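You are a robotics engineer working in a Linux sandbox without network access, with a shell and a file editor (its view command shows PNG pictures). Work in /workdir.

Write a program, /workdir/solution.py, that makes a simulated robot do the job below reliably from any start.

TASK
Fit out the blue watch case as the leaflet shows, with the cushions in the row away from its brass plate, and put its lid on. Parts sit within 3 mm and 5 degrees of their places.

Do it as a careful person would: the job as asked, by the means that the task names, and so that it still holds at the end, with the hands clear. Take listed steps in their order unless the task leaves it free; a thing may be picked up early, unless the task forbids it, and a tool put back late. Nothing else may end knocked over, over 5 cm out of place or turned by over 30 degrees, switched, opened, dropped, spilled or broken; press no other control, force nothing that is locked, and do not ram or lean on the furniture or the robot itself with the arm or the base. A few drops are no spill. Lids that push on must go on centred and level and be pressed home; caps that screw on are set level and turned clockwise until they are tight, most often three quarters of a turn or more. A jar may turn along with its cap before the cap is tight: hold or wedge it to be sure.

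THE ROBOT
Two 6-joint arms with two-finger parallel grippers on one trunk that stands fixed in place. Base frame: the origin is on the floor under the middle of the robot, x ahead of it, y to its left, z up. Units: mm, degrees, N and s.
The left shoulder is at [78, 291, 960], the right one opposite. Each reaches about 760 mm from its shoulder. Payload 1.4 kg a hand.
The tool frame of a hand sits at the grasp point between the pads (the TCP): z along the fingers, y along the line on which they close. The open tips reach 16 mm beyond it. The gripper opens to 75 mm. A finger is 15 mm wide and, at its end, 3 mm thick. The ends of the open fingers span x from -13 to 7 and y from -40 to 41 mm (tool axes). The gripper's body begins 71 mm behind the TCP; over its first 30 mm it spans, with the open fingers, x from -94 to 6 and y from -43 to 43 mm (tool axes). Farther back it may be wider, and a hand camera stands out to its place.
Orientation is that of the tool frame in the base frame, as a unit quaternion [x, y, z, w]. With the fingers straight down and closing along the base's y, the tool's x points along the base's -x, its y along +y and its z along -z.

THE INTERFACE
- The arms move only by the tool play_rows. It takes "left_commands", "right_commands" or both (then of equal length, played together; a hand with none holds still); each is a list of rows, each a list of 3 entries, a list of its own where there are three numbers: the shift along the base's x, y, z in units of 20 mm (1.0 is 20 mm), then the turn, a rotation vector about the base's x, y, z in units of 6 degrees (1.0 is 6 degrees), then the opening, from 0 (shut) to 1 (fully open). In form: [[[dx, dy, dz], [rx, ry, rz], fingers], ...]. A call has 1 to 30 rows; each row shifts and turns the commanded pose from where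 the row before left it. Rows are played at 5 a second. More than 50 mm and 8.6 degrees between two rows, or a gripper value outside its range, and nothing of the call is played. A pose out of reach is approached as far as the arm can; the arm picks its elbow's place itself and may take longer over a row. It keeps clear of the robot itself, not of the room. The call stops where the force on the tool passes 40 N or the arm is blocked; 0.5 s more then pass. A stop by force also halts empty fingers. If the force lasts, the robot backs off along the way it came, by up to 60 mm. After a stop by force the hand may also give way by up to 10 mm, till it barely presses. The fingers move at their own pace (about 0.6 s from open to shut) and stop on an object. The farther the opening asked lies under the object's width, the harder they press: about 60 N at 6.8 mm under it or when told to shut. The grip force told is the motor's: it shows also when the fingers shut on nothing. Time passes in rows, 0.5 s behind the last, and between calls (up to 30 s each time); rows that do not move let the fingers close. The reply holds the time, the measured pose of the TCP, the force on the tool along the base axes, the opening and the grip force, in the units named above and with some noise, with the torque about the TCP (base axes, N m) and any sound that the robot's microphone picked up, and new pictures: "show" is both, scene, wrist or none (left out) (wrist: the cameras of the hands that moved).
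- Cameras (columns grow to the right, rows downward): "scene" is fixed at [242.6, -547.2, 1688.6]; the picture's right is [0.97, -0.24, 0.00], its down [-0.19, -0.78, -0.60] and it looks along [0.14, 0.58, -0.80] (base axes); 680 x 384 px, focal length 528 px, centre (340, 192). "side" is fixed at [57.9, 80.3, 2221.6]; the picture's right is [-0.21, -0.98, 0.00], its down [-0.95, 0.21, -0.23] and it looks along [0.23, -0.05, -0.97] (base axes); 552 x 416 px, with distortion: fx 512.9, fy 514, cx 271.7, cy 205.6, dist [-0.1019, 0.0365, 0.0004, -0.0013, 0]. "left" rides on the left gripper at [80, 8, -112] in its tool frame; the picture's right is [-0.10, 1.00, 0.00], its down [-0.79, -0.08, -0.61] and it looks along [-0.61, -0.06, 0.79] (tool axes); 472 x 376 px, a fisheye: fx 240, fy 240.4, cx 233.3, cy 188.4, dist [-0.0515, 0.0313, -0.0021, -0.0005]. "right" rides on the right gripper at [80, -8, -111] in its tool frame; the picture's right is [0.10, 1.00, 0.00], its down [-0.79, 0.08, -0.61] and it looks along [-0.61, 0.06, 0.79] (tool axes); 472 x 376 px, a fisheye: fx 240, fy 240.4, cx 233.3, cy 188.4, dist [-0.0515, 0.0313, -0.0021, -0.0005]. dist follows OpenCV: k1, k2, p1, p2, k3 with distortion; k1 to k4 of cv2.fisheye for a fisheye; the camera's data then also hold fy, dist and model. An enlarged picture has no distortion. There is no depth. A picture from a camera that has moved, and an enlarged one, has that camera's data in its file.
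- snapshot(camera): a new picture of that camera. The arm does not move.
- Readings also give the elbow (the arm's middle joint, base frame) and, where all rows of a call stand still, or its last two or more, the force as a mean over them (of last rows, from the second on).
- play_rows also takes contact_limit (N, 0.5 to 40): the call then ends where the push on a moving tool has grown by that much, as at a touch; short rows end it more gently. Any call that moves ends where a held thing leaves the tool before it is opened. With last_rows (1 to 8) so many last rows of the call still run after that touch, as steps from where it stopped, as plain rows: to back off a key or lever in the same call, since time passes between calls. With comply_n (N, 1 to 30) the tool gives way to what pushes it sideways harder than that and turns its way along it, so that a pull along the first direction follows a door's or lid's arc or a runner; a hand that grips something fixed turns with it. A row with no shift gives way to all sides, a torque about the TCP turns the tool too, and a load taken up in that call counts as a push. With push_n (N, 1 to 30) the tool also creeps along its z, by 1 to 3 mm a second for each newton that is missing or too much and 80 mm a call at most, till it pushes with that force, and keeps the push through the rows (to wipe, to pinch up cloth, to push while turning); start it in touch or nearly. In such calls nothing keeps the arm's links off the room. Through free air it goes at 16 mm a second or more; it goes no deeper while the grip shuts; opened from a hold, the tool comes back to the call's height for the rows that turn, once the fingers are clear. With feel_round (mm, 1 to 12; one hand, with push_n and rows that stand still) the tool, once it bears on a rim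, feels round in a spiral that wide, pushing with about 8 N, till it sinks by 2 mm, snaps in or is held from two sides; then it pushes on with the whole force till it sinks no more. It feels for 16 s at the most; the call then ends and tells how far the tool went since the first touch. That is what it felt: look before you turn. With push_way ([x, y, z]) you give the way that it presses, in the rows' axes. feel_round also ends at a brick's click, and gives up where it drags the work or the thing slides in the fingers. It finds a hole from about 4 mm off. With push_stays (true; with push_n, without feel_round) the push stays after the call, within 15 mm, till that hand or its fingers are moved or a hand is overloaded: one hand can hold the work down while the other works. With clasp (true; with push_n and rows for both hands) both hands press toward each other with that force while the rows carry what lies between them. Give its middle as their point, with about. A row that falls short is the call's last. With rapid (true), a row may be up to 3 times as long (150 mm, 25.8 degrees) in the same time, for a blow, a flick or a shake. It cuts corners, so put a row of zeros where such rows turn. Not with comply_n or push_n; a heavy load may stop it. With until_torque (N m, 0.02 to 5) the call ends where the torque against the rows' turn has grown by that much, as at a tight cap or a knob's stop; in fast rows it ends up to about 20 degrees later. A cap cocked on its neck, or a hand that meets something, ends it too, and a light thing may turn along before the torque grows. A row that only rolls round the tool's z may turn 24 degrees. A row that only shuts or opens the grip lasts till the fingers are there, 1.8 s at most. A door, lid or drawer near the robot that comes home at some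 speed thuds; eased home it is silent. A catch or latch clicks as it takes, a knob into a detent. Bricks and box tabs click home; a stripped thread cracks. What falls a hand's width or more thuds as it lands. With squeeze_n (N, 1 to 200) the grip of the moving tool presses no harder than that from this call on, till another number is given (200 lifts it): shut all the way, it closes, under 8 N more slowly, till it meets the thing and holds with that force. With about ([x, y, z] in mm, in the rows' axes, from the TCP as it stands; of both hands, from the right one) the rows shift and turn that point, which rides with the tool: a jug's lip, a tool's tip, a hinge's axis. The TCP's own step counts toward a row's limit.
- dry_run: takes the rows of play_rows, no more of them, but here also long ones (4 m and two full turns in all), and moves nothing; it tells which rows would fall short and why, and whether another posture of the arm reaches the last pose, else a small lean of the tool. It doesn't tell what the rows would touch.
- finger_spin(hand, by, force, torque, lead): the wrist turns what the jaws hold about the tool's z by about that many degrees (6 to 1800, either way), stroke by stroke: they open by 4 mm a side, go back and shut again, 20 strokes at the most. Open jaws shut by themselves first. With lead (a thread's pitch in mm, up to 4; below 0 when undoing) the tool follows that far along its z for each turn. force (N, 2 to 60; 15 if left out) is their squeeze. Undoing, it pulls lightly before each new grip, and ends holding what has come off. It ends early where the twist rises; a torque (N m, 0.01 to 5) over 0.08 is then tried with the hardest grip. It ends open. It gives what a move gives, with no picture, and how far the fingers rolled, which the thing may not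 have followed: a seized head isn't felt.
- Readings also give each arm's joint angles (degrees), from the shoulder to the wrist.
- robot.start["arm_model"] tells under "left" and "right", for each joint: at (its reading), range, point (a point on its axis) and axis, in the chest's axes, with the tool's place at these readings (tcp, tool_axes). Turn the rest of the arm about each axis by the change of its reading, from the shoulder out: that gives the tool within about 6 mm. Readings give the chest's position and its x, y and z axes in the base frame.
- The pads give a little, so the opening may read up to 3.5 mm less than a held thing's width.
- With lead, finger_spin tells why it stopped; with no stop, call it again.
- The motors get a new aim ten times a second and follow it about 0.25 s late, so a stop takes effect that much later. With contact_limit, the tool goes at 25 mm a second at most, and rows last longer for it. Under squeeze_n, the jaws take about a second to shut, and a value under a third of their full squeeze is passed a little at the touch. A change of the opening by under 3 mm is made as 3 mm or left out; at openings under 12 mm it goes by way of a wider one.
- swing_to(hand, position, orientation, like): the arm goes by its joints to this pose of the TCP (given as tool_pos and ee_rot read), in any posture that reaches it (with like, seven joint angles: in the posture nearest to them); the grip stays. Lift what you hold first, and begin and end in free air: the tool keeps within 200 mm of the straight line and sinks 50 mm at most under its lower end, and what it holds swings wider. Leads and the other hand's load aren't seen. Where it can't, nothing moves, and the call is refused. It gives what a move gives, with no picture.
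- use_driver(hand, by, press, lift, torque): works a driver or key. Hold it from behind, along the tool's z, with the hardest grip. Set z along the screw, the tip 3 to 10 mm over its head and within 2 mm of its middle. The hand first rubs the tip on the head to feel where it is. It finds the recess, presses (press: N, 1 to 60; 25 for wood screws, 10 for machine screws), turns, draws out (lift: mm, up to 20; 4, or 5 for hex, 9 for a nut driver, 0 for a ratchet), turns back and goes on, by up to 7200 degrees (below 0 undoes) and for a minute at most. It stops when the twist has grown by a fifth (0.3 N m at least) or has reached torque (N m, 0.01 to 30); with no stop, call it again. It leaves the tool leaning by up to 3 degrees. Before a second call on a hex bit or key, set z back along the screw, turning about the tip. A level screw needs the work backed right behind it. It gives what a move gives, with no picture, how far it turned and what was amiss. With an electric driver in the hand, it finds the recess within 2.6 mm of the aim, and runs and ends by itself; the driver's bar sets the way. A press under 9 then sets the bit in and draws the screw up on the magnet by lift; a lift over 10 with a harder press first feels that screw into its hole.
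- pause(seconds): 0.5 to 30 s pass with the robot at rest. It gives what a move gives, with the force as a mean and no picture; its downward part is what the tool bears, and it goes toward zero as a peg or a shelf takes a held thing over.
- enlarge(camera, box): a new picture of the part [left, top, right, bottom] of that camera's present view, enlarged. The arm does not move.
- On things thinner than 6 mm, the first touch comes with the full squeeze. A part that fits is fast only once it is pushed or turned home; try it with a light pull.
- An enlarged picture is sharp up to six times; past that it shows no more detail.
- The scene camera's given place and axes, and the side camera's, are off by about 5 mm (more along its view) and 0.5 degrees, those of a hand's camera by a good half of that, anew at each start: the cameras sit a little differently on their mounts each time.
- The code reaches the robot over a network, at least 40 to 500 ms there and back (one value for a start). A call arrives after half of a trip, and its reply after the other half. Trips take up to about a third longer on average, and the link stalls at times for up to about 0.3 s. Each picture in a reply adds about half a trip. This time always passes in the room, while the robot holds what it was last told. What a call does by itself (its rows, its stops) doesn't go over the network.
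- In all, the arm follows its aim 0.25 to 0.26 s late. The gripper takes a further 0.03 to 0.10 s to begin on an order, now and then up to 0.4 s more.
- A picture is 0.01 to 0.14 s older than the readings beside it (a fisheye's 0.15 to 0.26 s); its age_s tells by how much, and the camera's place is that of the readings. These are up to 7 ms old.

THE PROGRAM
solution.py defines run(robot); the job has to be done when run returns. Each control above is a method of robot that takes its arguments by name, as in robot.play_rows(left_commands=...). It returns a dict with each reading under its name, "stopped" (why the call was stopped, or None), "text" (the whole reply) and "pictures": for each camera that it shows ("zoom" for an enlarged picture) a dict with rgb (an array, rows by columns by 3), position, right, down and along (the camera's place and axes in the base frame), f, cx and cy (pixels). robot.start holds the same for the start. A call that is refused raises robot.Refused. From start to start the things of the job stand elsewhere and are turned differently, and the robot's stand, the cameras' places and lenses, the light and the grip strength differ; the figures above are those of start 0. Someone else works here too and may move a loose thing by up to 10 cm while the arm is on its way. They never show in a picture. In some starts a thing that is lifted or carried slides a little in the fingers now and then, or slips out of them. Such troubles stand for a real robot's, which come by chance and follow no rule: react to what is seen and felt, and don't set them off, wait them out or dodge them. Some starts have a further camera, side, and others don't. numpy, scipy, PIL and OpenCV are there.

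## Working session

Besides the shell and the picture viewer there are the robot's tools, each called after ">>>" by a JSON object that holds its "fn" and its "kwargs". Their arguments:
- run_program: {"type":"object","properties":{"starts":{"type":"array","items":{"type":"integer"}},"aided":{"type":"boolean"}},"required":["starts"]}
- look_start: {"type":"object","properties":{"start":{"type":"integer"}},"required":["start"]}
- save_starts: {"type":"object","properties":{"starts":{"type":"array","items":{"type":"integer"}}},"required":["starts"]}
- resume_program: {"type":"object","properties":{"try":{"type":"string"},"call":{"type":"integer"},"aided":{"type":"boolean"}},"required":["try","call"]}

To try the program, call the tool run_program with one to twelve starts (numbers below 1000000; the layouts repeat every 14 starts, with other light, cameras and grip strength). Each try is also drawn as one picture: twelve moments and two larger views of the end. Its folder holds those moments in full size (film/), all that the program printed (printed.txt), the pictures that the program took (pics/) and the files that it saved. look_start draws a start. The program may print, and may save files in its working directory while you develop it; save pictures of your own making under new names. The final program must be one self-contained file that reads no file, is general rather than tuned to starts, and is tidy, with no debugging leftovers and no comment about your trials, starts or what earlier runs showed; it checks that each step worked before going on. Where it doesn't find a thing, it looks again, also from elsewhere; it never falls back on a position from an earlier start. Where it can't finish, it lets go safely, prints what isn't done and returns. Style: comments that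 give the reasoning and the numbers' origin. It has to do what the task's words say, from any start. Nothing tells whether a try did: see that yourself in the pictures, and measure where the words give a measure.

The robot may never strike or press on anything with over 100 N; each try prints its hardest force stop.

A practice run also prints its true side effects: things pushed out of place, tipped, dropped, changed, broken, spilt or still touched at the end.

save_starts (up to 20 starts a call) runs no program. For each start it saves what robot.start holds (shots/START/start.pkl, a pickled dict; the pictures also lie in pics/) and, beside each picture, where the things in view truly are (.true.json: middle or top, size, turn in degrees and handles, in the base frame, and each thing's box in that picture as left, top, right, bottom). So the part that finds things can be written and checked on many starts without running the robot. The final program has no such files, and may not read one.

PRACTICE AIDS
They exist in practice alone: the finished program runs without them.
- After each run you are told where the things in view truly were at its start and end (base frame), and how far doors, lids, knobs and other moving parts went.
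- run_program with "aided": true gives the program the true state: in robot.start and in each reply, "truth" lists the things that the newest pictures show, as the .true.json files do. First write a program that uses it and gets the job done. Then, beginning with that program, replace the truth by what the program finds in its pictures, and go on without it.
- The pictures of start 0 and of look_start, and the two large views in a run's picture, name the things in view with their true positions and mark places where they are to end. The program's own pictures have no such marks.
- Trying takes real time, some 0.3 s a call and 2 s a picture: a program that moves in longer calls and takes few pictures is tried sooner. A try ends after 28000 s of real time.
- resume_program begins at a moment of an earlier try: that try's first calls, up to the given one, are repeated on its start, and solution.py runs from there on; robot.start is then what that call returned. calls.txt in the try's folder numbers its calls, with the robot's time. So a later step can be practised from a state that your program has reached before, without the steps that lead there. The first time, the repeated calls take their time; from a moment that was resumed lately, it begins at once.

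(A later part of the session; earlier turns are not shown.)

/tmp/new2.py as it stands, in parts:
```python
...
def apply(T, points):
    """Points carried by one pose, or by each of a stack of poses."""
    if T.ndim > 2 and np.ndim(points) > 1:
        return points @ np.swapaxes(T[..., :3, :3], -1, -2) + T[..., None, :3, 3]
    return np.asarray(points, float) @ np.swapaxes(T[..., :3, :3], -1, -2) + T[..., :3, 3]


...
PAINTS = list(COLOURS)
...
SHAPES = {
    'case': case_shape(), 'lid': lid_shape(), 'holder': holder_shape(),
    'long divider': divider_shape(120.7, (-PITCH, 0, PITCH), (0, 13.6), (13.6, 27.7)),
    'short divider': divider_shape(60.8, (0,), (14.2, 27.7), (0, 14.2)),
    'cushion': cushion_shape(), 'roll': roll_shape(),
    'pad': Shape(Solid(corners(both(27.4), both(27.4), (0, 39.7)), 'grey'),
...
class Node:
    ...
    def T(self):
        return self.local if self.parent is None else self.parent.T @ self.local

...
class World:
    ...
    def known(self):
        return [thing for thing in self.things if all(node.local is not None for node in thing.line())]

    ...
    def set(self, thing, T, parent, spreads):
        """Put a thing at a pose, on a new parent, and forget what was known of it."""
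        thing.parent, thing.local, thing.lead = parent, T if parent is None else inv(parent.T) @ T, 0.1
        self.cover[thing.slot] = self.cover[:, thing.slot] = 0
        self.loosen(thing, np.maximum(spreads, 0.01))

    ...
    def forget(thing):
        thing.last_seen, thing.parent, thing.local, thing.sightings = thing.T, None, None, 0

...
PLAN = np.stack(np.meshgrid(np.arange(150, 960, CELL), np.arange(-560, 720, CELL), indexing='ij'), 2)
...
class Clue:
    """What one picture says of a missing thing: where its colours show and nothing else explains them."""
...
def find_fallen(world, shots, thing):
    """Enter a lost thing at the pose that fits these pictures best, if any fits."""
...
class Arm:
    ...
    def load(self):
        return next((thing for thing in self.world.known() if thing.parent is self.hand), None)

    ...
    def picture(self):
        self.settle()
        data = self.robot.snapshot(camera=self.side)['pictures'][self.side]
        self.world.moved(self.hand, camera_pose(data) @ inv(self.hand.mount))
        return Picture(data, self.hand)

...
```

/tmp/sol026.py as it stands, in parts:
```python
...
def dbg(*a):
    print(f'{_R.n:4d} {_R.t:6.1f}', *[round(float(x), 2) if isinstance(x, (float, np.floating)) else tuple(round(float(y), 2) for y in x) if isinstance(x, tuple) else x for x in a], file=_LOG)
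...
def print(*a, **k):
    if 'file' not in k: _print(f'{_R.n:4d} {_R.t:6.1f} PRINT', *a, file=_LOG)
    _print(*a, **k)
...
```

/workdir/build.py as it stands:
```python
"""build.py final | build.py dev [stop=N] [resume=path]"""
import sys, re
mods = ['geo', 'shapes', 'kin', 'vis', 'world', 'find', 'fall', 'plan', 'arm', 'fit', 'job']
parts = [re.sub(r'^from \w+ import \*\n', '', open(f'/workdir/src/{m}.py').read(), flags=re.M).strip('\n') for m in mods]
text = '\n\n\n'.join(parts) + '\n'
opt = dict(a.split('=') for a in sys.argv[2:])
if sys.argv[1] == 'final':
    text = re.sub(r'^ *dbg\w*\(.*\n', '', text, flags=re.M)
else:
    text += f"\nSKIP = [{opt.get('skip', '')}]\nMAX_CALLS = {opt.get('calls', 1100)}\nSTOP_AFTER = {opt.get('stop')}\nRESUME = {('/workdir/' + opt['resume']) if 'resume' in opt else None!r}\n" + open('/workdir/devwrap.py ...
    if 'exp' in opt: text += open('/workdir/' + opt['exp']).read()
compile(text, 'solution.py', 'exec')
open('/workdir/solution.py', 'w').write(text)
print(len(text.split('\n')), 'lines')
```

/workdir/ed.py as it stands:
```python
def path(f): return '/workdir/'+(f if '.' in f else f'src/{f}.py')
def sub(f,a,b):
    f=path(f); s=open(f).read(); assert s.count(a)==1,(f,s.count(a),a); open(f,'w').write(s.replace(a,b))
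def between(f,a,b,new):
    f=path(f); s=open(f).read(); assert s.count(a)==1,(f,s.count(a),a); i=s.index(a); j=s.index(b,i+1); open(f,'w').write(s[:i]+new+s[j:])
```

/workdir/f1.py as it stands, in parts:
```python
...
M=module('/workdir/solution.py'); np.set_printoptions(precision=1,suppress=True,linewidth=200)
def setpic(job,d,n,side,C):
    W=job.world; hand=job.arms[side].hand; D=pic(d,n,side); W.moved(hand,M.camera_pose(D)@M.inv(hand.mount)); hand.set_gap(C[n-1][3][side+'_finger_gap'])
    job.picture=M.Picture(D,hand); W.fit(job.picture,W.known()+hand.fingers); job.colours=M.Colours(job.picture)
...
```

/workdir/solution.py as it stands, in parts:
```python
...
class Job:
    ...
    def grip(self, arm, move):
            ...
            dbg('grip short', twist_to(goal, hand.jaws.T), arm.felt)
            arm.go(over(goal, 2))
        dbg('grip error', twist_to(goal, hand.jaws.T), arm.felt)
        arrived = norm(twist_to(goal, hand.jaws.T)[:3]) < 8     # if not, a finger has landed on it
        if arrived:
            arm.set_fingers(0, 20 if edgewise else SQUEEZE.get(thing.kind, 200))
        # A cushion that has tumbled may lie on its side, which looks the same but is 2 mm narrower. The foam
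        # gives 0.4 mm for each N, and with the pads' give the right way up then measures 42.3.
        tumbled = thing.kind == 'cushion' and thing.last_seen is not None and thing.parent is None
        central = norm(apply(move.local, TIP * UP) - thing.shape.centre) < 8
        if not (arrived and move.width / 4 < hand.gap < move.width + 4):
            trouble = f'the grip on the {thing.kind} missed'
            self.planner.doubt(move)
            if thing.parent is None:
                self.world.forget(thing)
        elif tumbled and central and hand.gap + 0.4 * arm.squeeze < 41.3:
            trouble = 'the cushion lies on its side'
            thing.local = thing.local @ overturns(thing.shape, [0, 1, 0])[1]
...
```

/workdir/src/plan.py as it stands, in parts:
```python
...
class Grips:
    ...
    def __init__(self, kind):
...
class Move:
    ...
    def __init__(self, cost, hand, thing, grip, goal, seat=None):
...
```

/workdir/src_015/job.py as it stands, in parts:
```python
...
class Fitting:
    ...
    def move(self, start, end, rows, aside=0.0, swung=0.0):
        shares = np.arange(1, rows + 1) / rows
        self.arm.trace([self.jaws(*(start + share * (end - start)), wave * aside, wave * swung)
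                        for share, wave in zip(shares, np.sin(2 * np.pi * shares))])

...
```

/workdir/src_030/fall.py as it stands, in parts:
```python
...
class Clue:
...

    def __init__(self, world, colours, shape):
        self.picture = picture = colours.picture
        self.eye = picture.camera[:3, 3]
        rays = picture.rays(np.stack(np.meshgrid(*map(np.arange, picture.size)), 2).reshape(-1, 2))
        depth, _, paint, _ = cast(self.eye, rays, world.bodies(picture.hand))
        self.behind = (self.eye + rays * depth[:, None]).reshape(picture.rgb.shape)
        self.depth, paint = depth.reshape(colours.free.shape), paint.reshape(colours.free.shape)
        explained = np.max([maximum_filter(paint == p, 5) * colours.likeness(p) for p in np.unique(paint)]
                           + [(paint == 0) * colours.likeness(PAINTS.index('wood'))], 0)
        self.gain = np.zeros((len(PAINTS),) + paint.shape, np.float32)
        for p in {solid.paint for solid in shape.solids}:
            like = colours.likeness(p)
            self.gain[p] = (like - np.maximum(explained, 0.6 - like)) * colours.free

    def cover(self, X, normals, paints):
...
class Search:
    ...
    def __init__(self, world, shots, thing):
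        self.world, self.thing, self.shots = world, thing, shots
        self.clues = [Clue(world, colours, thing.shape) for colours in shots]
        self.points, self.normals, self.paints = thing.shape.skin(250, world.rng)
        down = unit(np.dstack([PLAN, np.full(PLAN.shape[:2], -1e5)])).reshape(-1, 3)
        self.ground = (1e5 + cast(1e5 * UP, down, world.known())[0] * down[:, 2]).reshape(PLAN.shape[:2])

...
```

View /workdir/v/g314.png

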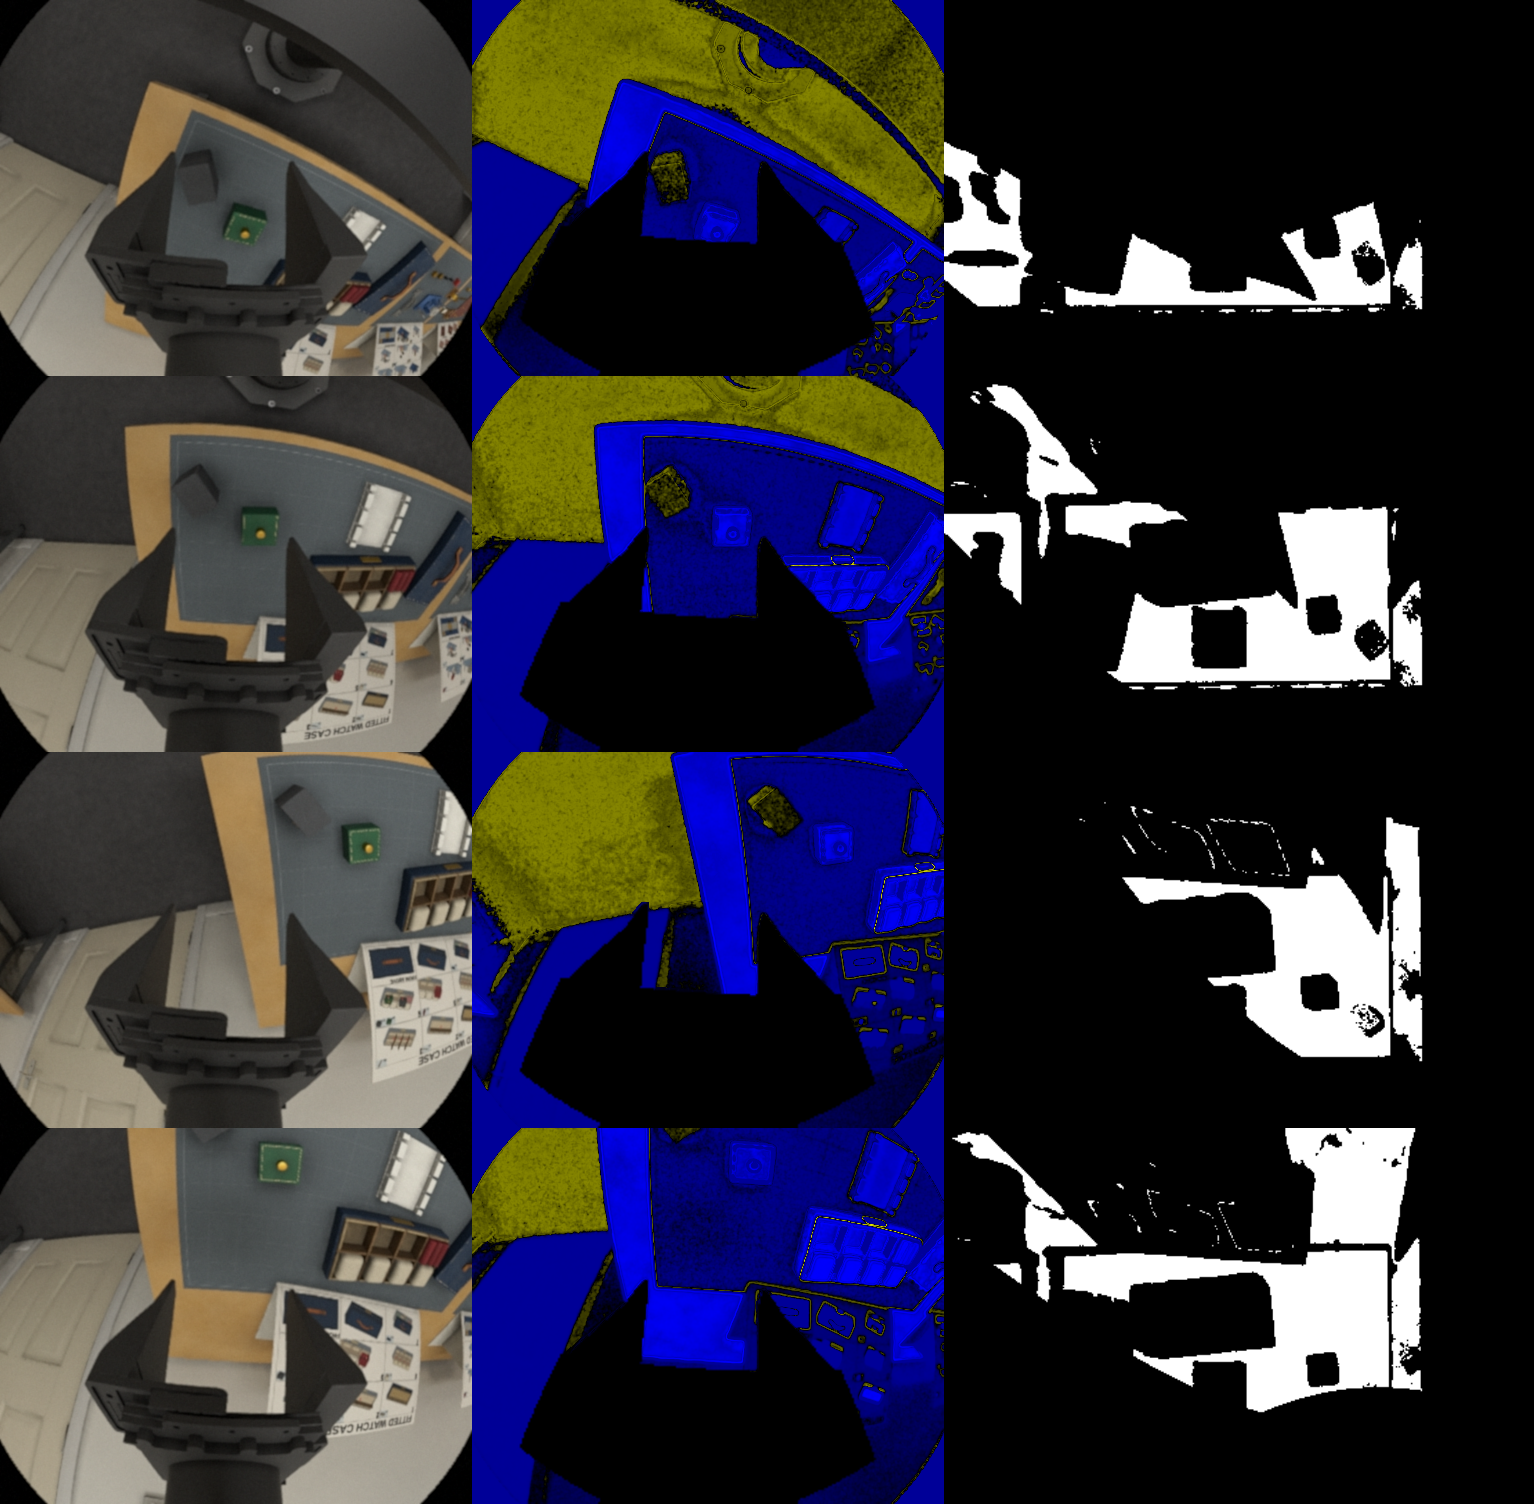

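```bash
cd /workdir && cat > /tmp/e6.py <<'E'
from ed import *
sub('fall', "    def __init__(self, world, colours, shape):\n        self.picture = picture", "    def __init__(self, world, colours, shape, table):\n        self.picture = picture")
sub('fall', """            self.gain[p] = (like - np.maximum(explained, 0.6 - like)) * colours.free
""", """            self.gain[p] = np.minimum(like - np.maximum(explained, 0.6 - like), on_table) * colours.free
""")
sub('fall', """        self.gain = np.zeros((len(PAINTS),) + paint.shape, np.float32)
""", """        # The dark floor looks like the pad, so only what shows against the table speaks for the thing.
        on_table = (self.behind[..., :2] @ table[:, :2].T + table[:, 2]).max(2) < 0
        self.gain = np.zeros((len(PAINTS),) + paint.shape, np.float32)
""")
sub('fall', """        self.clues = [Clue(world, colours, thing.shape) for colours in shots]
""", """        bare = cv2.blur(np.max([colours.ground for colours in shots], 0), (5, 5)) > 0.9
        table = ConvexHull(np.vstack([PLAN[bare]] + [apply(t.T, t.shape.points)[:, :2] for t in world.known()]))
        self.clues = [Clue(world, colours, thing.shape, table.equations) for colours in shots]
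""")
E
PYTHONPATH=/workdir python3 /tmp/e6.py; python3 build.py dev; cat > fs.py <<'E'
"""fs.py: replay the search after each loss in recorded runs, and compare with what was found then."""
import sys; sys.path.insert(0,'/workdir')
from f1 import *
import copy,re
for d in sorted(sum([glob.glob('/workdir/runs/'+a) for a in sys.argv[1:]],[])):
    C={c[0]:c for c in pickle.load(open(d+'/calls.pkl','rb'))}; cks=sorted(int(f[-8:-4]) for f in glob.glob(d+'/ck*.pkl')); seen=set()
    for line in open(d+'/dbg.txt'):
        w=line.split()
        if len(w)>5 and w[2]=='search' and w[4] in '23':
            n,kind,k=int(w[0]),w[3],int(w[4]); ck=max(c for c in cks if c<n); share=float(w[6])
            if (kind,n//150) in seen or (share<0.72 and (kind!='pad' or k==2)): continue
            seen.add((kind,n//150))
            job=load(M,d,ck); W=job.world; sh=[]
            held=[p for p in job.parts if isinstance(p.parent,M.Hand) or p.local is None]
            for p in held:
                p.shape=M.SHAPES[p.kind]
                if p.local is not None: W.forget(p)
            th=[p for p in held if p.kind==kind]
            if not th: continue
            for m in [m for m in range(ck,n+1) if m in C and C[m][1]=='snapshot'][-k:]:
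                setpic(job,d,m,C[m][2]['camera'],C); job.picture.hand=copy.deepcopy(job.picture.hand); sh.append(job.colours)
            M.find_fallen(W,sh,th[0]); t=th[0]
            print(d[-12:],' '.join(w[:1]+w[3:]),'->',None if t.local is None else (M.apply(t.T,t.shape.centre),t.T[2,:3]*10),flush=True)
E
OMP_NUM_THREADS=1 timeout 570 python3 fs.py '030_start31[49]' '030_start309' '028_start30[0-3]'; diff /tmp/pl_new.txt /tmp/pl_new2.txt; cat /tmp/r1.txt /tmp/r2.txt
```

```text
2327 lines
028_start301 599 roll 2 8 1.0 [ 436.8 -382.9 749. ] [10. 0. 0.] -> (array([ 436.8, -383. ,  749. ]), array([10.,  0.,  0.]))
028_start301 830 lid 2 35 0.79 [447.1 157.9 798.8] [1.5 1.5 9.8] -> (array([447.2, 158. , 798.9]), array([-1.5, -1.5,  9.8]))
028_start302 573 roll 3 8 0.98 [427. 147.6 767.5] [ -0. -10. 0.] -> (array([427. , 147.8, 767.5]), array([ 0., 10.,  0.]))
028_start302 660 roll 2 8 1.0 [ 396.3 -123.2 749. ] [10. 0. 0.] -> (array([ 399.5, -121.7,  749. ]), array([-10.,   0.,   0.]))
028_start302 821 pad 3 24 0.0 [ 298.9 -384. 785. ] [-7.5 5.9 3. ] -> None
028_start302 909 pad 3 24 0.01 [ 285.5 -347.5 778.1] [-2.5 4.6 8.5] -> None
030_start309 506 roll 2 16 0.99 [398.8 110.5 762.5] [ 9.1 -3.9 1.2] -> (array([399. , 110.3, 762.5]), array([ 9.2, -3.8,  0.8]))
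030_start309 822 coffer 2 16 0.94 [484.2 48.1 778.3] [-0.2 -6.9 7.3] -> (array([483.9,  48.1, 778.5]), array([-6.9,  0.2,  7.2]))
030_start309 910 lid 2 37 0.9 [458.7 298.2 791.5] [-0.1 3.5 9.4] -> (array([458.6, 298.3, 791.5]), array([-0.1,  3.5,  9.4]))
030_start314 325 pad 3 24 0.0 [ 358.8 -377.7 783.6] [7.3 6.6 1.6] -> None
030_start314 736 pad 3 24 0.02 [ 334.3 -393.9 780.2] [-3.3 -8.6 3.9] -> (array([ 376.3, -205.3,  767.4]), array([ 0., 10., -0.]))
030_start314 778 pad 3 24 0.01 [ 318.5 -380.4 783.8] [-4.6 8. 3.8] -> (array([ 375.8, -205.5,  767.4]), array([-10.,   0.,  -0.]))
030_start314 914 pad 3 24 0.01 [ 331. -377.6 783.9] [-7.1 6.6 2.3] -> (array([ 375.8, -205.4,  767.4]), array([-10.,  -0.,   0.]))
030_start319 687 roll 3 11 1.0 [ 367.8 -118.6 749. ] [10. -0. -0.] -> (array([ 367.9, -118.7,  749. ]), array([10., -0., -0.]))
030_start319 895 coffer 2 9 0.84 [ 478.5 -252.3 795.4] [-0.3 -0.4 10. ] -> (array([ 484.1, -252.8,  783.7]), array([-0.1, -1.6,  9.9]))
030_start319 1073 lid 2 32 0.8 [409.4 -23.1 792.5] [0.8 2. 9.8] -> (array([409.6, -23.2, 792.5]), array([-0.9, -2. ,  9.8]))
7,14d6
< 6 20 19 lonl0 shol1 shol1 shol1 cus*r3 cusl1 cus*r4 cusl1 cus*r5 cusl1 cus*r7 cusl3 roll1 roll2 rol*r5 roll2 pad*r4 padl2 cofl3 lidl1
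< 7 22 25 cas*l-29 cas*l-5 lonl0 shol1 shor1 shor1 cus*r4 cusl1 cusr4 cus*r6 cusr3 cus*r7 cusr3 roll2 rol*r3 roll1 rol*r5 roll2 pad*r4 padl2 cofr3 lidl1
< 8 22 31 cas*l-37 lonl2 shol1 shol1 shol2 cus*r4 cusl2 cus*r5 cusl1 cus*r6 cusl3 cus*r8 cusr4 roll1 rol*r3 roll1 rol*r10 roll2 pad*r4 padl2 cofr7 lidl3
< 9 20 24 cas*l-20 lonr1 shol1 shol1 shor1 cus*r5 cusl1 cus*r4 cusl1 cusr3 cusr3 rol*r3 roll1 rol*r4 roll1 rol*r7 roll2 padl2 cofr3 lidl4
< 10 21 16 cas*l-17 lonl0 shol1 shol1 shol1 cus*r3 cusl1 cus*r3 cusl1 cus*r4 cusl1 cus*r6 cusl2 roll1 roll1 rol*r4 roll2 padl2 cof*r4 cofl2 lidl1
< 11 23 50 cas*r-66 cas*r-10 cas*r-11 lonr3 shol3 shol5 shol4 cus*r14 cusl12 cus*r10 cusl8 cus*r8 cusl6 cus*r5 cusr2 cas*r-26 rolr1 rolr1 rolr2 padr2 cofr2 lid*l10 lidr0
< 12 21 31 cas*l-99 lonl2 shol1 shol1 shor1 cus*r5 cusl2 cus*r5 cusl2 cus*r8 cusl4 cus*r7 cusr3 roll1 rol*r4 roll2 rol*r5 roll3 padl3 cofr4 lidl3
< 13 19 36 cas*l-24 lonl2 shol1 shol1 shol2 cus*r4 cusl2 cus*r4 cusl2 cus*r6 cusl3 cusr6 roll1 roll2 roll5 pad*r5 padl2 cofl5 lidl3cat: /tmp/r1.txt: No such file or directory
cat: /tmp/r2.txt: No such file or directory
```

```bash
cd /workdir && grep -E "MOVE|PRINT|search|lost|gap [0-9.]+ [0-9.]+ in" runs/030_start311/dbg.txt | cut -c1-150 | sed -n 10,75p; echo; grep -E "MOVE|PRINT|seated|lost" runs/030_start319/dbg.txt | cut -c1-150 | tail -32; sleep 100; diff /tmp/pl_new.txt /tmp/pl_new2.txt; cat /tmp/r1.txt /tmp/r2.txt
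```

```text
 185  301.8 gap 3.3 4.0 in hand [ 2.7  0.2  1.  -0.7  0.4  0.3]
 222  361.9 === MOVE cushion left lean 28 seat 4 cost 1.65 from [ 350.7 -178.4  740.3] to [-90.  30.   6.] wall 578
 230  374.2 gap 40.8 44.0 in hand [ 0.   0.4 -1.3 -0.6  0.1 -1.2]
 256  413.1 === MOVE cushion right lean 10 seat None cost 2.83 from [ 438.4 -139.7  739.8] to [ 360.2 -126.7  740. ] wall 657
 265  432.2 gap 40.5 44.0 in hand [-0.5 -0.1 -2.4  0.2 -0.2  0.1]
 275  447.3 === MOVE cushion left lean 20 seat 5 cost 0.63 from [ 358.5 -125.9  740. ] to [-30.  30.   6.] wall 699
 284  466.0 gap 39.0 44.0 in hand [-2.1  0.4 -0.1 -0.8 -0.4 -0.7]
 312  507.3 === MOVE cushion right lean 48 seat None cost 6.56 from [671.9 -68.5 738.9] to [ 364.7 -124.6  740. ] wall 778
 321  525.1 gap 39.6 44.0 in hand [ 2.3  0.2 -0.  -0.   1.2 -0.5]
 331  541.7 === MOVE cushion left lean 20 seat 6 cost 0.63 from [ 365.2 -122.1  740. ] to [30. 30.  6.] wall 818
 340  558.8 gap 40.8 44.0 in hand [-2.5  0.1  0.3 -0.4 -0.3  0.3]
 367  598.8 === MOVE cushion right lean 42 seat None cost 6.89 from [ 698.7 -180.5  739.5] to [480.  -11.7 740. ] wall 895
 377  617.7 gap 49.8 54.5 in hand [-5.5  0.9 -2.4 -0.6 -1.   0.7]
 379  621.9 PRINT dev drop cushion 4 [ 651.3 -144.1  817.3]
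 383  631.7 PRINT Setback: dev drop.
 386  634.9 PRINT The cushion has slipped out of the hand.
 392  642.0 === MOVE cushion right lean 42 seat None cost 4.54 from [648.6 -94.  740. ] to [ 359.8 -115.6  740. ] wall 945
 395  647.8 lost cushion [648.5 -94.  740. ]
 395  647.8 PRINT Setback: the cushion is not where it was.
 405  662.4 search cushion 2 26 0.9 [642.5 -98.6 767. ] [-0. 10. -0.]
 405  662.4 PRINT Setback: no hand can take the cushion to its place.
 415  686.8 search cushion 2 27 0.93 [642.2 -98.8 767. ] [-0. 10. -0.]
 415  686.8 PRINT Setback: no hand can take the cushion to its place.
 425  712.6 search cushion 2 31 0.92 [642.3 -98.7 767. ] [-0. 10. -0.]
 425  712.6 === MOVE cushion right lean 130 seat None cost 14.08 from [ 621.3 -101.9  767. ] to [ 422.3 -115.3  767. ] wall 1094
 433  740.1 PRINT Setback: the cushion lies on its side.
 436  744.8 PRINT Setback: no hand can take the cushion to its place.
 447  763.0 search cushion 2 27 0.89 [644.1 -99.2 767. ] [-0. 10.  0.]
 447  763.0 === MOVE cushion right lean 130 seat None cost 12.18 from [ 623.2 -102.6  767. ] to [ 339.9 -164.2  767. ] wall 1171
 455  788.2 PRINT Setback: the cushion lies on its side.
 458  792.8 PRINT Setback: no hand can take the cushion to its place.
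 468  810.8 search cushion 2 27 0.9 [ 643.8 -100.3  767. ] [ -0. -10.  -0.]
 468  810.8 PRINT Setback: no hand can take the cushion to its place.
 478  835.4 === MOVE cushion right lean 42 seat None cost 4.28 from [650.2 -95.1 740. ] to [477.1 -24.5 740. ] wall 1265
 481  841.1 lost cushion [650.2 -95.3 740. ]
 481  841.1 PRINT Setback: the cushion is not where it was.
 491  856.3 search cushion 2 30 0.9 [ 644.  -100.3  767. ] [-0. 10.  0.]
 491  856.3 === MOVE cushion right lean 130 seat None cost 18.66 from [ 623.  -103.3  767. ] to [480.  -75.6 767. ] wall 1308
 501  883.0 gap 37.8 44.0 in hand [ 1.5  0.1 -2.5 -0.   0.5  0.3]
 511  898.7 === MOVE cushion left lean 60 seat None cost 14.58 from [481.8 -73.1 767. ] to [324.1   4.3 740. ] wall 1365
 521  922.9 gap 39.0 44.0 in hand [-1.7  0.  -0.4 -0.1  0.2 -0. ]
 531  940.8 === MOVE cushion left lean 20 seat 7 cost 0.88 from [327.  -2. 740.] to [90. 30.  6.] wall 1420
 540  955.3 PRINT Setback: the cushion lies on its side.
 544  961.0 === MOVE cushion right lean 90 seat None cost 9.93 from [309.2 -14.2 761.2] to [ 362.2 -137.4  761.9] wall 1448
 553  983.1 gap 49.5 54.5 in hand [ 2.3  0.5  0.9 -0.1 -0.1  0.2]
 563 1000.1 === MOVE cushion right lean 48 seat None cost 7.53 from [ 359.2 -133.7  761.9] to [327.  -10.1 740. ] wall 1506
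 571 1016.6 gap 50.7 54.5 in hand [ 2.1  0.9  0.8 -0.7  0.1  0.7]
 581 1033.0 === MOVE cushion left lean 20 seat 7 cost 0.88 from [326.9  -7.7 740. ] to [90. 30.  6.] wall 1544
 592 1052.6 gap 39.3 44.0 in hand [ 1.4  0.1 -0.2 -0.   0.5 -0.2]
 619 1092.8 === MOVE roll left lean 35 seat 8 cost 3.64 from [567.2 -36.7 738.9] to [-108.6  -30.     6. ] wall 1610
 628 1104.6 gap 17.4 18 in hand [-0.7  0.2 -0.6 -0.2 -0.2  0.6]
 630 1109.8 PRINT dev drop roll 15 [510.1 193.4 817.3]
 634 1117.4 PRINT Setback: dev drop.
 635 1118.5 PRINT The roll has slipped out of the hand.
 644 1129.6 search roll 2 17 0.68 [479.7 198.8 778.8] [-0.4 -2.8 -9.6]
 647 1139.4 search roll 3 22 0.95 [478.9 198.1 772.9] [ -0.  -10.   -0.1]
 647 1139.4 === MOVE roll left lean 90 seat None cost 9.36 from [499.1 194.2 773.2] to [384.5  45.8 767.5] wall 1690
 655 1163.3 gap 17.4 18 in hand [-2.1 -0.  -1.9 -0.2 -0.2  0.1]
 665 1178.4 === MOVE roll left lean 48 seat None cost 6.17 from [385.6  47.3 767.5] to [376.4  26.3 740. ] wall 1736
 673 1196.7 gap 17.4 18 in hand [ 1.3 -0.5  0.7  0.6  0.1 -0.7]
 683 1214.9 === MOVE roll left lean 10 seat 8 cost 0.76 from [375.6  27.3 740. ] to [-108.6  -30.     6. ] wall 1773
 691 1226.0 gap 17.4 18 in hand [ 0.1 -0.   0.9  0.2 -0.3  0.2]
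 726 1281.5 === MOVE roll right lean 20 seat None cost 3.24 from [ 570.1 -212.3  738.7] to [ 327.3 -107.5  740. ] wall 1856
 735 1297.6 gap 17.4 18 in hand [ 0.6  0.2 -0.7 -0.2  0.2  0.2]
 745 1314.5 === MOVE roll left lean 10 seat 9 cost 0.51 from [ 326.6 -105.5  740. ] to [-71.4 -30.    6. ] wall 1898
 755 1334.0 gap 17.4 18 in hand [ 2.2 -0.2  0.2  0.3  0.3 -0. ]

 871 1587.6   seated pad [-1.   0.3  1.3  0.2 -0.2  0.1] 0.87 76.53
 871 1587.6 === MOVE coffer right lean 10 seat 12 cost 1.51 from [295.  -94.3 741.2] to [ 90. -30.   6.] wall 2174
 881 1611.8 PRINT dev drop coffer 20 [ 477.8 -253.   813.2]
 885 1621.6 PRINT Setback: dev drop.
 888 1625.5 PRINT The coffer has slipped out of the hand.
 895 1634.9 === MOVE coffer right lean 0 seat None cost 3.76 from [ 477.7 -252.9  774.4] to [ 391.4 -233.7  740. ] wall 2232
 914 1674.8 === MOVE coffer right lean 10 seat 12 cost 1.51 from [ 392.7 -230.3  740. ] to [ 90. -30.   6.] wall 2281
 956 1749.2   seated coffer [-0.9 -0.6  0.7  0.3 -0.  -0.1] 0.9 59.78
 960 1754.8   seated cushion [-0.6  0.  -0.9  0.4  0.4 -2.2] 0.98 18.59
 960 1754.8   seated cushion [-2.5 -0.1 -1.   0.8  0.4 -0.2] 0.87 33.37
 960 1754.8 PRINT The cushion sits badly, and is taken out again.
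 960 1754.8   seated cushion [-0.7 -0.1 -1.   0.6  0.1 -0.3] 0.7 36.55
 960 1754.8   seated cushion [ 1.5  0.4 -1.3  1.1 -0.3 -0.2] 0.91 30.2
 960 1754.8 === MOVE cushion right lean 20 seat 5 cost 5.02 from [ 570.  -152.8  744.7] to [-30.  30.   6.] wall 2404
 998 1819.3   seated cushion [-0.5 -0.2 -0.6 -1.2 -0.2  0.4] 0.92 32.88
1002 1825.1   seated cushion [-0.5  0.2 -1.1  0.1 -0.3 -1.6] 0.94 19.17
1002 1825.1   seated cushion [-0.9  0.1 -0.9  1.  -0.1 -0.6] 0.75 36.55
1002 1825.1   seated cushion [ 2.   0.8 -0.9  1.8 -1.4 -0.2] 0.93 31.05
1002 1825.1 PRINT The cushion sits badly, and is taken out again.
1002 1825.1   seated cushion [-0.4 -0.1 -0.7 -0.8 -0.5  0.6] 0.8 26.61
1002 1825.1 === MOVE cushion right lean 10 seat 7 cost 4.09 from [ 539.3 -274.1  744.3] to [90. 30.  6.] wall 2504
1040 1888.9   seated cushion [-1.7 -1.2 -0.5  0.5 -0.8  1. ] 0.9 25.26
1043 1893.3   seated cushion [-0.7  0.1 -1.1 -0.5 -0.5 -2. ] 0.87 18.66
1043 1893.3   seated cushion [-1.2  0.8 -1.3  1.5  0.3 -0.9] 0.76 39.87
1043 1893.3   seated cushion [-1.2  0.2 -0.9 -1.   0.6  1.4] 0.86 27.4
1043 1893.3   seated cushion [-1.9 -1.  -0.1  0.6 -1.   1.6] 0.91 24.96
1043 1893.3 === MOVE lid left lean 60 seat None cost 9.16 from [787.3 225.9 738.4] to [399.5 -13.8 740. ] wall 2597
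1064 1933.7 lost lid [406.8 -17.1 740. ]
1073 1957.9 === MOVE lid right lean 0 seat None cost 2.67 from [415.2 -24.7 765.5] to [406.6 -26.  740. ] wall 2699
1092 2009.1 === MOVE lid right lean 20 seat 13 cost 0.13 from [408.  -26.7 740. ] to [ 0.  0. 29.] wall 2756
1137 2084.1   seated lid [-0.2  0.8  0.7 -0.  -0.4  0.1] 0.92 195.07
1138 2088.3 PRINT The case is fitted out and its lid is on.
10,14d9
< 9 20 24 cas*l-20 lonr1 shol1 shol1 shor1 cus*r5 cusl1 cus*r4 cusl1 cusr3 cusr3 rol*r3 roll1 rol*r4 roll1 rol*r7 roll2 padl2 cofr3 lidl4
< 10 21 16 cas*l-17 lonl0 shol1 shol1 shol1 cus*r3 cusl1 cus*r3 cusl1 cus*r4 cusl1 cus*r6 cusl2 roll1 roll1 rol*r4 roll2 padl2 cof*r4 cofl2 lidl1
< 11 23 50 cas*r-66 cas*r-10 cas*r-11 lonr3 shol3 shol5 shol4 cus*r14 cusl12 cus*r10 cusl8 cus*r8 cusl6 cus*r5 cusr2 cas*r-26 rolr1 rolr1 rolr2 padr2 cofr2 lid*l10 lidr0
< 12 21 31 cas*l-99 lonl2 shol1 shol1 shor1 cus*r5 cusl2 cus*r5 cusl2 cus*r8 cusl4 cus*r7 cusr3 roll1 rol*r4 roll2 rol*r5 roll3 padl3 cofr4 lidl3
< 13 19 36 cas*l-24 lonl2 shol1 shol1 shol2 cus*r4 cusl2 cus*r4 cusl2 cus*r6 cusl3 cusr6 roll1 roll2 roll5 pad*r5 padl2 cofl5 lidl3cat: /tmp/r1.txt: No such file or directory
cat: /tmp/r2.txt: No such file or directory
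```

```bash
cd /workdir && cat > /tmp/e7.py <<'E'
from ed import *
sub('job', """        tumbled = thing.kind == 'cushion' and thing.last_seen is not None and thing.parent is None
""", """        tumbled = thing.kind == 'cushion' and thing.last_seen is not None and not thing.parent and move.goal[2, 2] > 0.9
""")
E
PYTHONPATH=/workdir python3 /tmp/e7.py; sleep 200; diff /tmp/pl_new.txt /tmp/pl_new2.txt; cat /tmp/r1.txt /tmp/r2.txt; python3 build.py final; awk 'length>120{print FILENAME": "FNR}' solution.py; grep -n "dbg" solution.py; python3 -m pyflakes solution.py 2>&1 | head
```

```text
0 10 17 redo cus 5 cus 4 cus 4 cus 6 rol inf rol inf rol inf pad inf cof inf
7 10 25 redo cus 5 cus 4 cus 6 cus 8 rol inf rol inf rol inf pad inf cof inf
2203 lines
python3.13: No module named pyflakes
cat: /tmp/r2.txt: No such file or directory
```

```bash
cd /workdir && pkill -f pl2.py; sleep 1; pkill -f pl2.py; grep -n -i -E "#.*(trial|start|earlier|tried|practice|layout|debug|seen in|showed)|\"\"\".*(trial|earlier|practice|layout|debug|showed)" solution.py; grep -n -E "open\(|pickle|truth|import " solution.py; python3 - <<'E'
import ast,builtins,re
src=open('/workdir/solution.py').read(); t=ast.parse(src)
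names=[n.name for n in ast.walk(t) if isinstance(n,(ast.FunctionDef,ast.ClassDef))]+[x.id for n in t.body if isinstance(n,ast.Assign) for tg in n.targets for x in ast.walk(tg) if isinstance(x,ast.Name)]
print([n for n in set(names) if len(re.findall(r'\b'+n+r'\b',src))<2])
E
cat src/shapes.py | sed -n 1,117p
```

```text
246:# The arm's geometry, as robot.start["arm_model"] gives it for both arms
846:    # Of the turns that look alike, those nearest to the last one seen are tried: the case's two ends differ.
1643:        # The low side; how much lower it is along x and y; the low corner's depth; the slide's start and end.
8:import copy
9:import itertools
11:import cv2
12:import numpy as np
13:from scipy.ndimage import gaussian_filter1d, maximum_filter
14:from scipy.spatial import ConvexHull
15:from scipy.spatial.transform import Rotation
[]
from geo import *
# ------------------------------------------------------------------------------------------------
# Shapes: a few convex solids each, with the origin under the thing's middle. All sizes were
# measured in enlarged pictures of the hand cameras.
# ------------------------------------------------------------------------------------------------

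TABLE_Z, TABLE_FRONT = 740.0, 250.0
MAT = 0.8                       # things stand this deep in the cutting mat
FLOOR, SHELL, RIM = 6.0, 29.0, 36.0     # heights in the case: floor, blue shell, tan liner
PITCH = 60.0                    # of the slots in the liner
HOLDER_SLOTS = (48.0, 16.0, -16.0, -48.0)   # the long divider stands in the first
HOLDER_FOOT = 8.0

# Colours of faces that look up, in the light in which the mat has the first of them.
COLOURS = {'mat': (86, 90, 90), 'wood': (195, 148, 85), 'paper': (195, 188, 175), 'tan': (152, 128, 90),
           'blue': (50, 62, 79), 'brown': (120, 88, 58), 'steel': (150, 143, 131), 'red': (120, 48, 47),
           'grey': (80, 80, 78), 'green': (58, 100, 68), 'cream': (200, 186, 158), 'black': (70, 68, 66),
           'brass': (165, 132, 60), 'strap': (140, 92, 58), 'floor': (30, 30, 30)}
PAINTS = list(COLOURS)


class Solid:
    """The convex hull of some points: its faces for rays and clearances, its edges for matching."""

    def __init__(self, points, paint, matched=True):
        self.points = np.asarray(points, float)
        self.paint = PAINTS.index(paint)
        hull = ConvexHull(self.points)
        self.planes = hull.equations[np.unique(hull.equations.round(4), axis=0, return_index=True)[1]]
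        self.triangles, self.normals = self.points[hull.simplices], hull.equations[:, :3]
        self.low, self.high = self.points.min(0), self.points.max(0)
        self.centre = (self.low + self.high) / 2
        self.radius = norm(self.points - self.centre).max()
        self.edges = []
        for a, (ends, neighbours) in enumerate(zip(hull.simplices, hull.neighbors)):
            for k, b in enumerate(neighbours):
                na, nb = hull.equations[a, :3], hull.equations[b, :3]
                if matched and a < b and na @ nb < 0.9999:
                    self.edges.append(np.r_[self.points[np.delete(ends, k)].ravel(), na, nb])


class Shape:
    def __init__(self, *solids):
        self.solids = solids
        self.points = np.vstack([s.points for s in solids])
        self.low, self.high = self.points.min(0), self.points.max(0)
        self.centre = (self.low + self.high) / 2
        self.edges = np.array([e for s in solids for e in s.edges]).reshape(-1, 4, 3)

    def skin(self, count, rng):
        """Points spread over the surface, with their normals and paints."""
        triangles, normals, paints = map(np.concatenate, zip(*[
            (s.triangles, s.normals, [s.paint] * len(s.normals)) for s in self.solids]))
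        ends = np.cumsum(norm(np.cross(triangles[:, 1] - triangles[:, 0], triangles[:, 2] - triangles[:, 0])))
        which = np.searchsorted(ends, (np.arange(count) + 0.5) / count * ends[-1])
        return np.einsum('nk,nkj->nj', rng.dirichlet([1] * 3, count), triangles[which]), normals[which], paints[which]


def corners(xs, ys, zs):
    return list(itertools.product(xs, ys, zs))


def both(half):
    return -half, half


def prism(outline, ys):
    return [(x, y, z) for x, z in outline for y in ys]


def rounded(hx, hy, radius, zs):
    return [(sx * (hx - radius + radius * np.cos(a)), sy * (hy - radius + radius * np.sin(a)), z)
            for a in np.linspace(0, np.pi / 2, 4) for sx in both(1) for sy in both(1) for z in zs]


def stud(x, y, radius, zs):
    return Solid([(x + radius * np.cos(a), y + radius * np.sin(a), z)
                  for a in np.arange(12) * np.pi / 6 for z in zs], 'brass')


def pieces(half, cuts, width):
    """What is left of the stretch from -half to half between cuts of that width."""
    ends = [-half] + [cut + side * width / 2 for cut in sorted(cuts) for side in both(1)] + [half]
    return zip(ends[::2], ends[1::2])


def case_shape():
    """236 x 116 inside. The liner is 3.5 thick, with slots of 5 whose mouths flare by 1."""
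    solids = [Solid(corners(both(121.5), both(61.5), (1, FLOOR)), 'tan'),
              Solid(corners(both(22), (-67.5, -66.5), (8, 24)), 'brass', matched=False)]
    shell = np.array(rounded(126.5, 66.5, 3, (0, SHELL)))
    for axis, inner, half, slots in ((1, 58, 121.5, (-PITCH, 0, PITCH)), (0, 118, 61.5, (0,))):
        for side in both(1):
            outside = shell[shell[:, axis] * side > 0]
            inside = outside.copy()
            inside[:, axis] = side * (inner + 3.5)
            solids.append(Solid(np.vstack([outside, inside]), 'blue'))
            faces = (side * inner, side * (inner + 3.5))
            for (a, b), (c, d) in zip(pieces(half, slots, 5), pieces(half, slots, 7)):
                piece = np.array(corners((a, b), faces, (FLOOR, RIM - 1)) + corners((c, d), faces, (RIM,)))
                solids.append(Solid(piece[:, [1 - axis, axis, 2]], 'tan'))
    return Shape(*solids)


def divider_shape(half, notches, whole, notched):
    return Shape(Solid(corners(both(half), both(2), whole), 'brown'),
                 *[Solid(corners(xs, both(2), notched), 'brown') for xs in pieces(half, notches, 5)])


def cushion_shape(scale=1.0, radius=8.6):
    points = []
    for a in np.linspace(0, np.pi / 2, 5):
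        inset, rise = radius * (1 - np.cos(a)), radius * (1 - np.sin(a))
        points += rounded(21.9 - inset, 27 - inset, radius - inset, (rise, 42.5 - rise))
    return Shape(Solid(np.unique(np.round(points, 6), axis=0) * scale, 'cream'))
```

```bash
cd /workdir && rm -rf src_031; cp -r src src_031; cp solution.py /workdir/final_031.txt; md5sum solution.py; cat chk.py
```

```text
5a4c00da814335f60c8eabb9cbc62165  solution.py
"""chk.py file: lines 'name cx cy yaw; x y z yaw; ...' -> offsets from the seats in case axes"""
import sys,numpy as np
S=np.array([(0,0),(-60,0),(60,0)]+[(x,30) for x in(-90,-30,30,90)]+[(-108.6,-30),(-90,-30),(-71.4,-30),(-30,-30),(90,-30)])
for l in open(sys.argv[1]):
    p=[[float(x) for x in q.split()] for q in l.strip().split(';')]; n,cx,cy,yaw=p[0]; a=np.radians(yaw); R=np.array([[np.cos(a),np.sin(a)],[-np.sin(a),np.cos(a)]])
    o=[]
    for x,y in p[1:]:
        q=R@[x-cx-0.5,y-cy]; d=q-S; k=np.hypot(*d.T).argmin(); o.append(f'{S[k][0]:.0f},{S[k][1]:.0f}:({d[k][0]:.1f} {d[k][1]:.1f})')
    print(int(n),*o)
```

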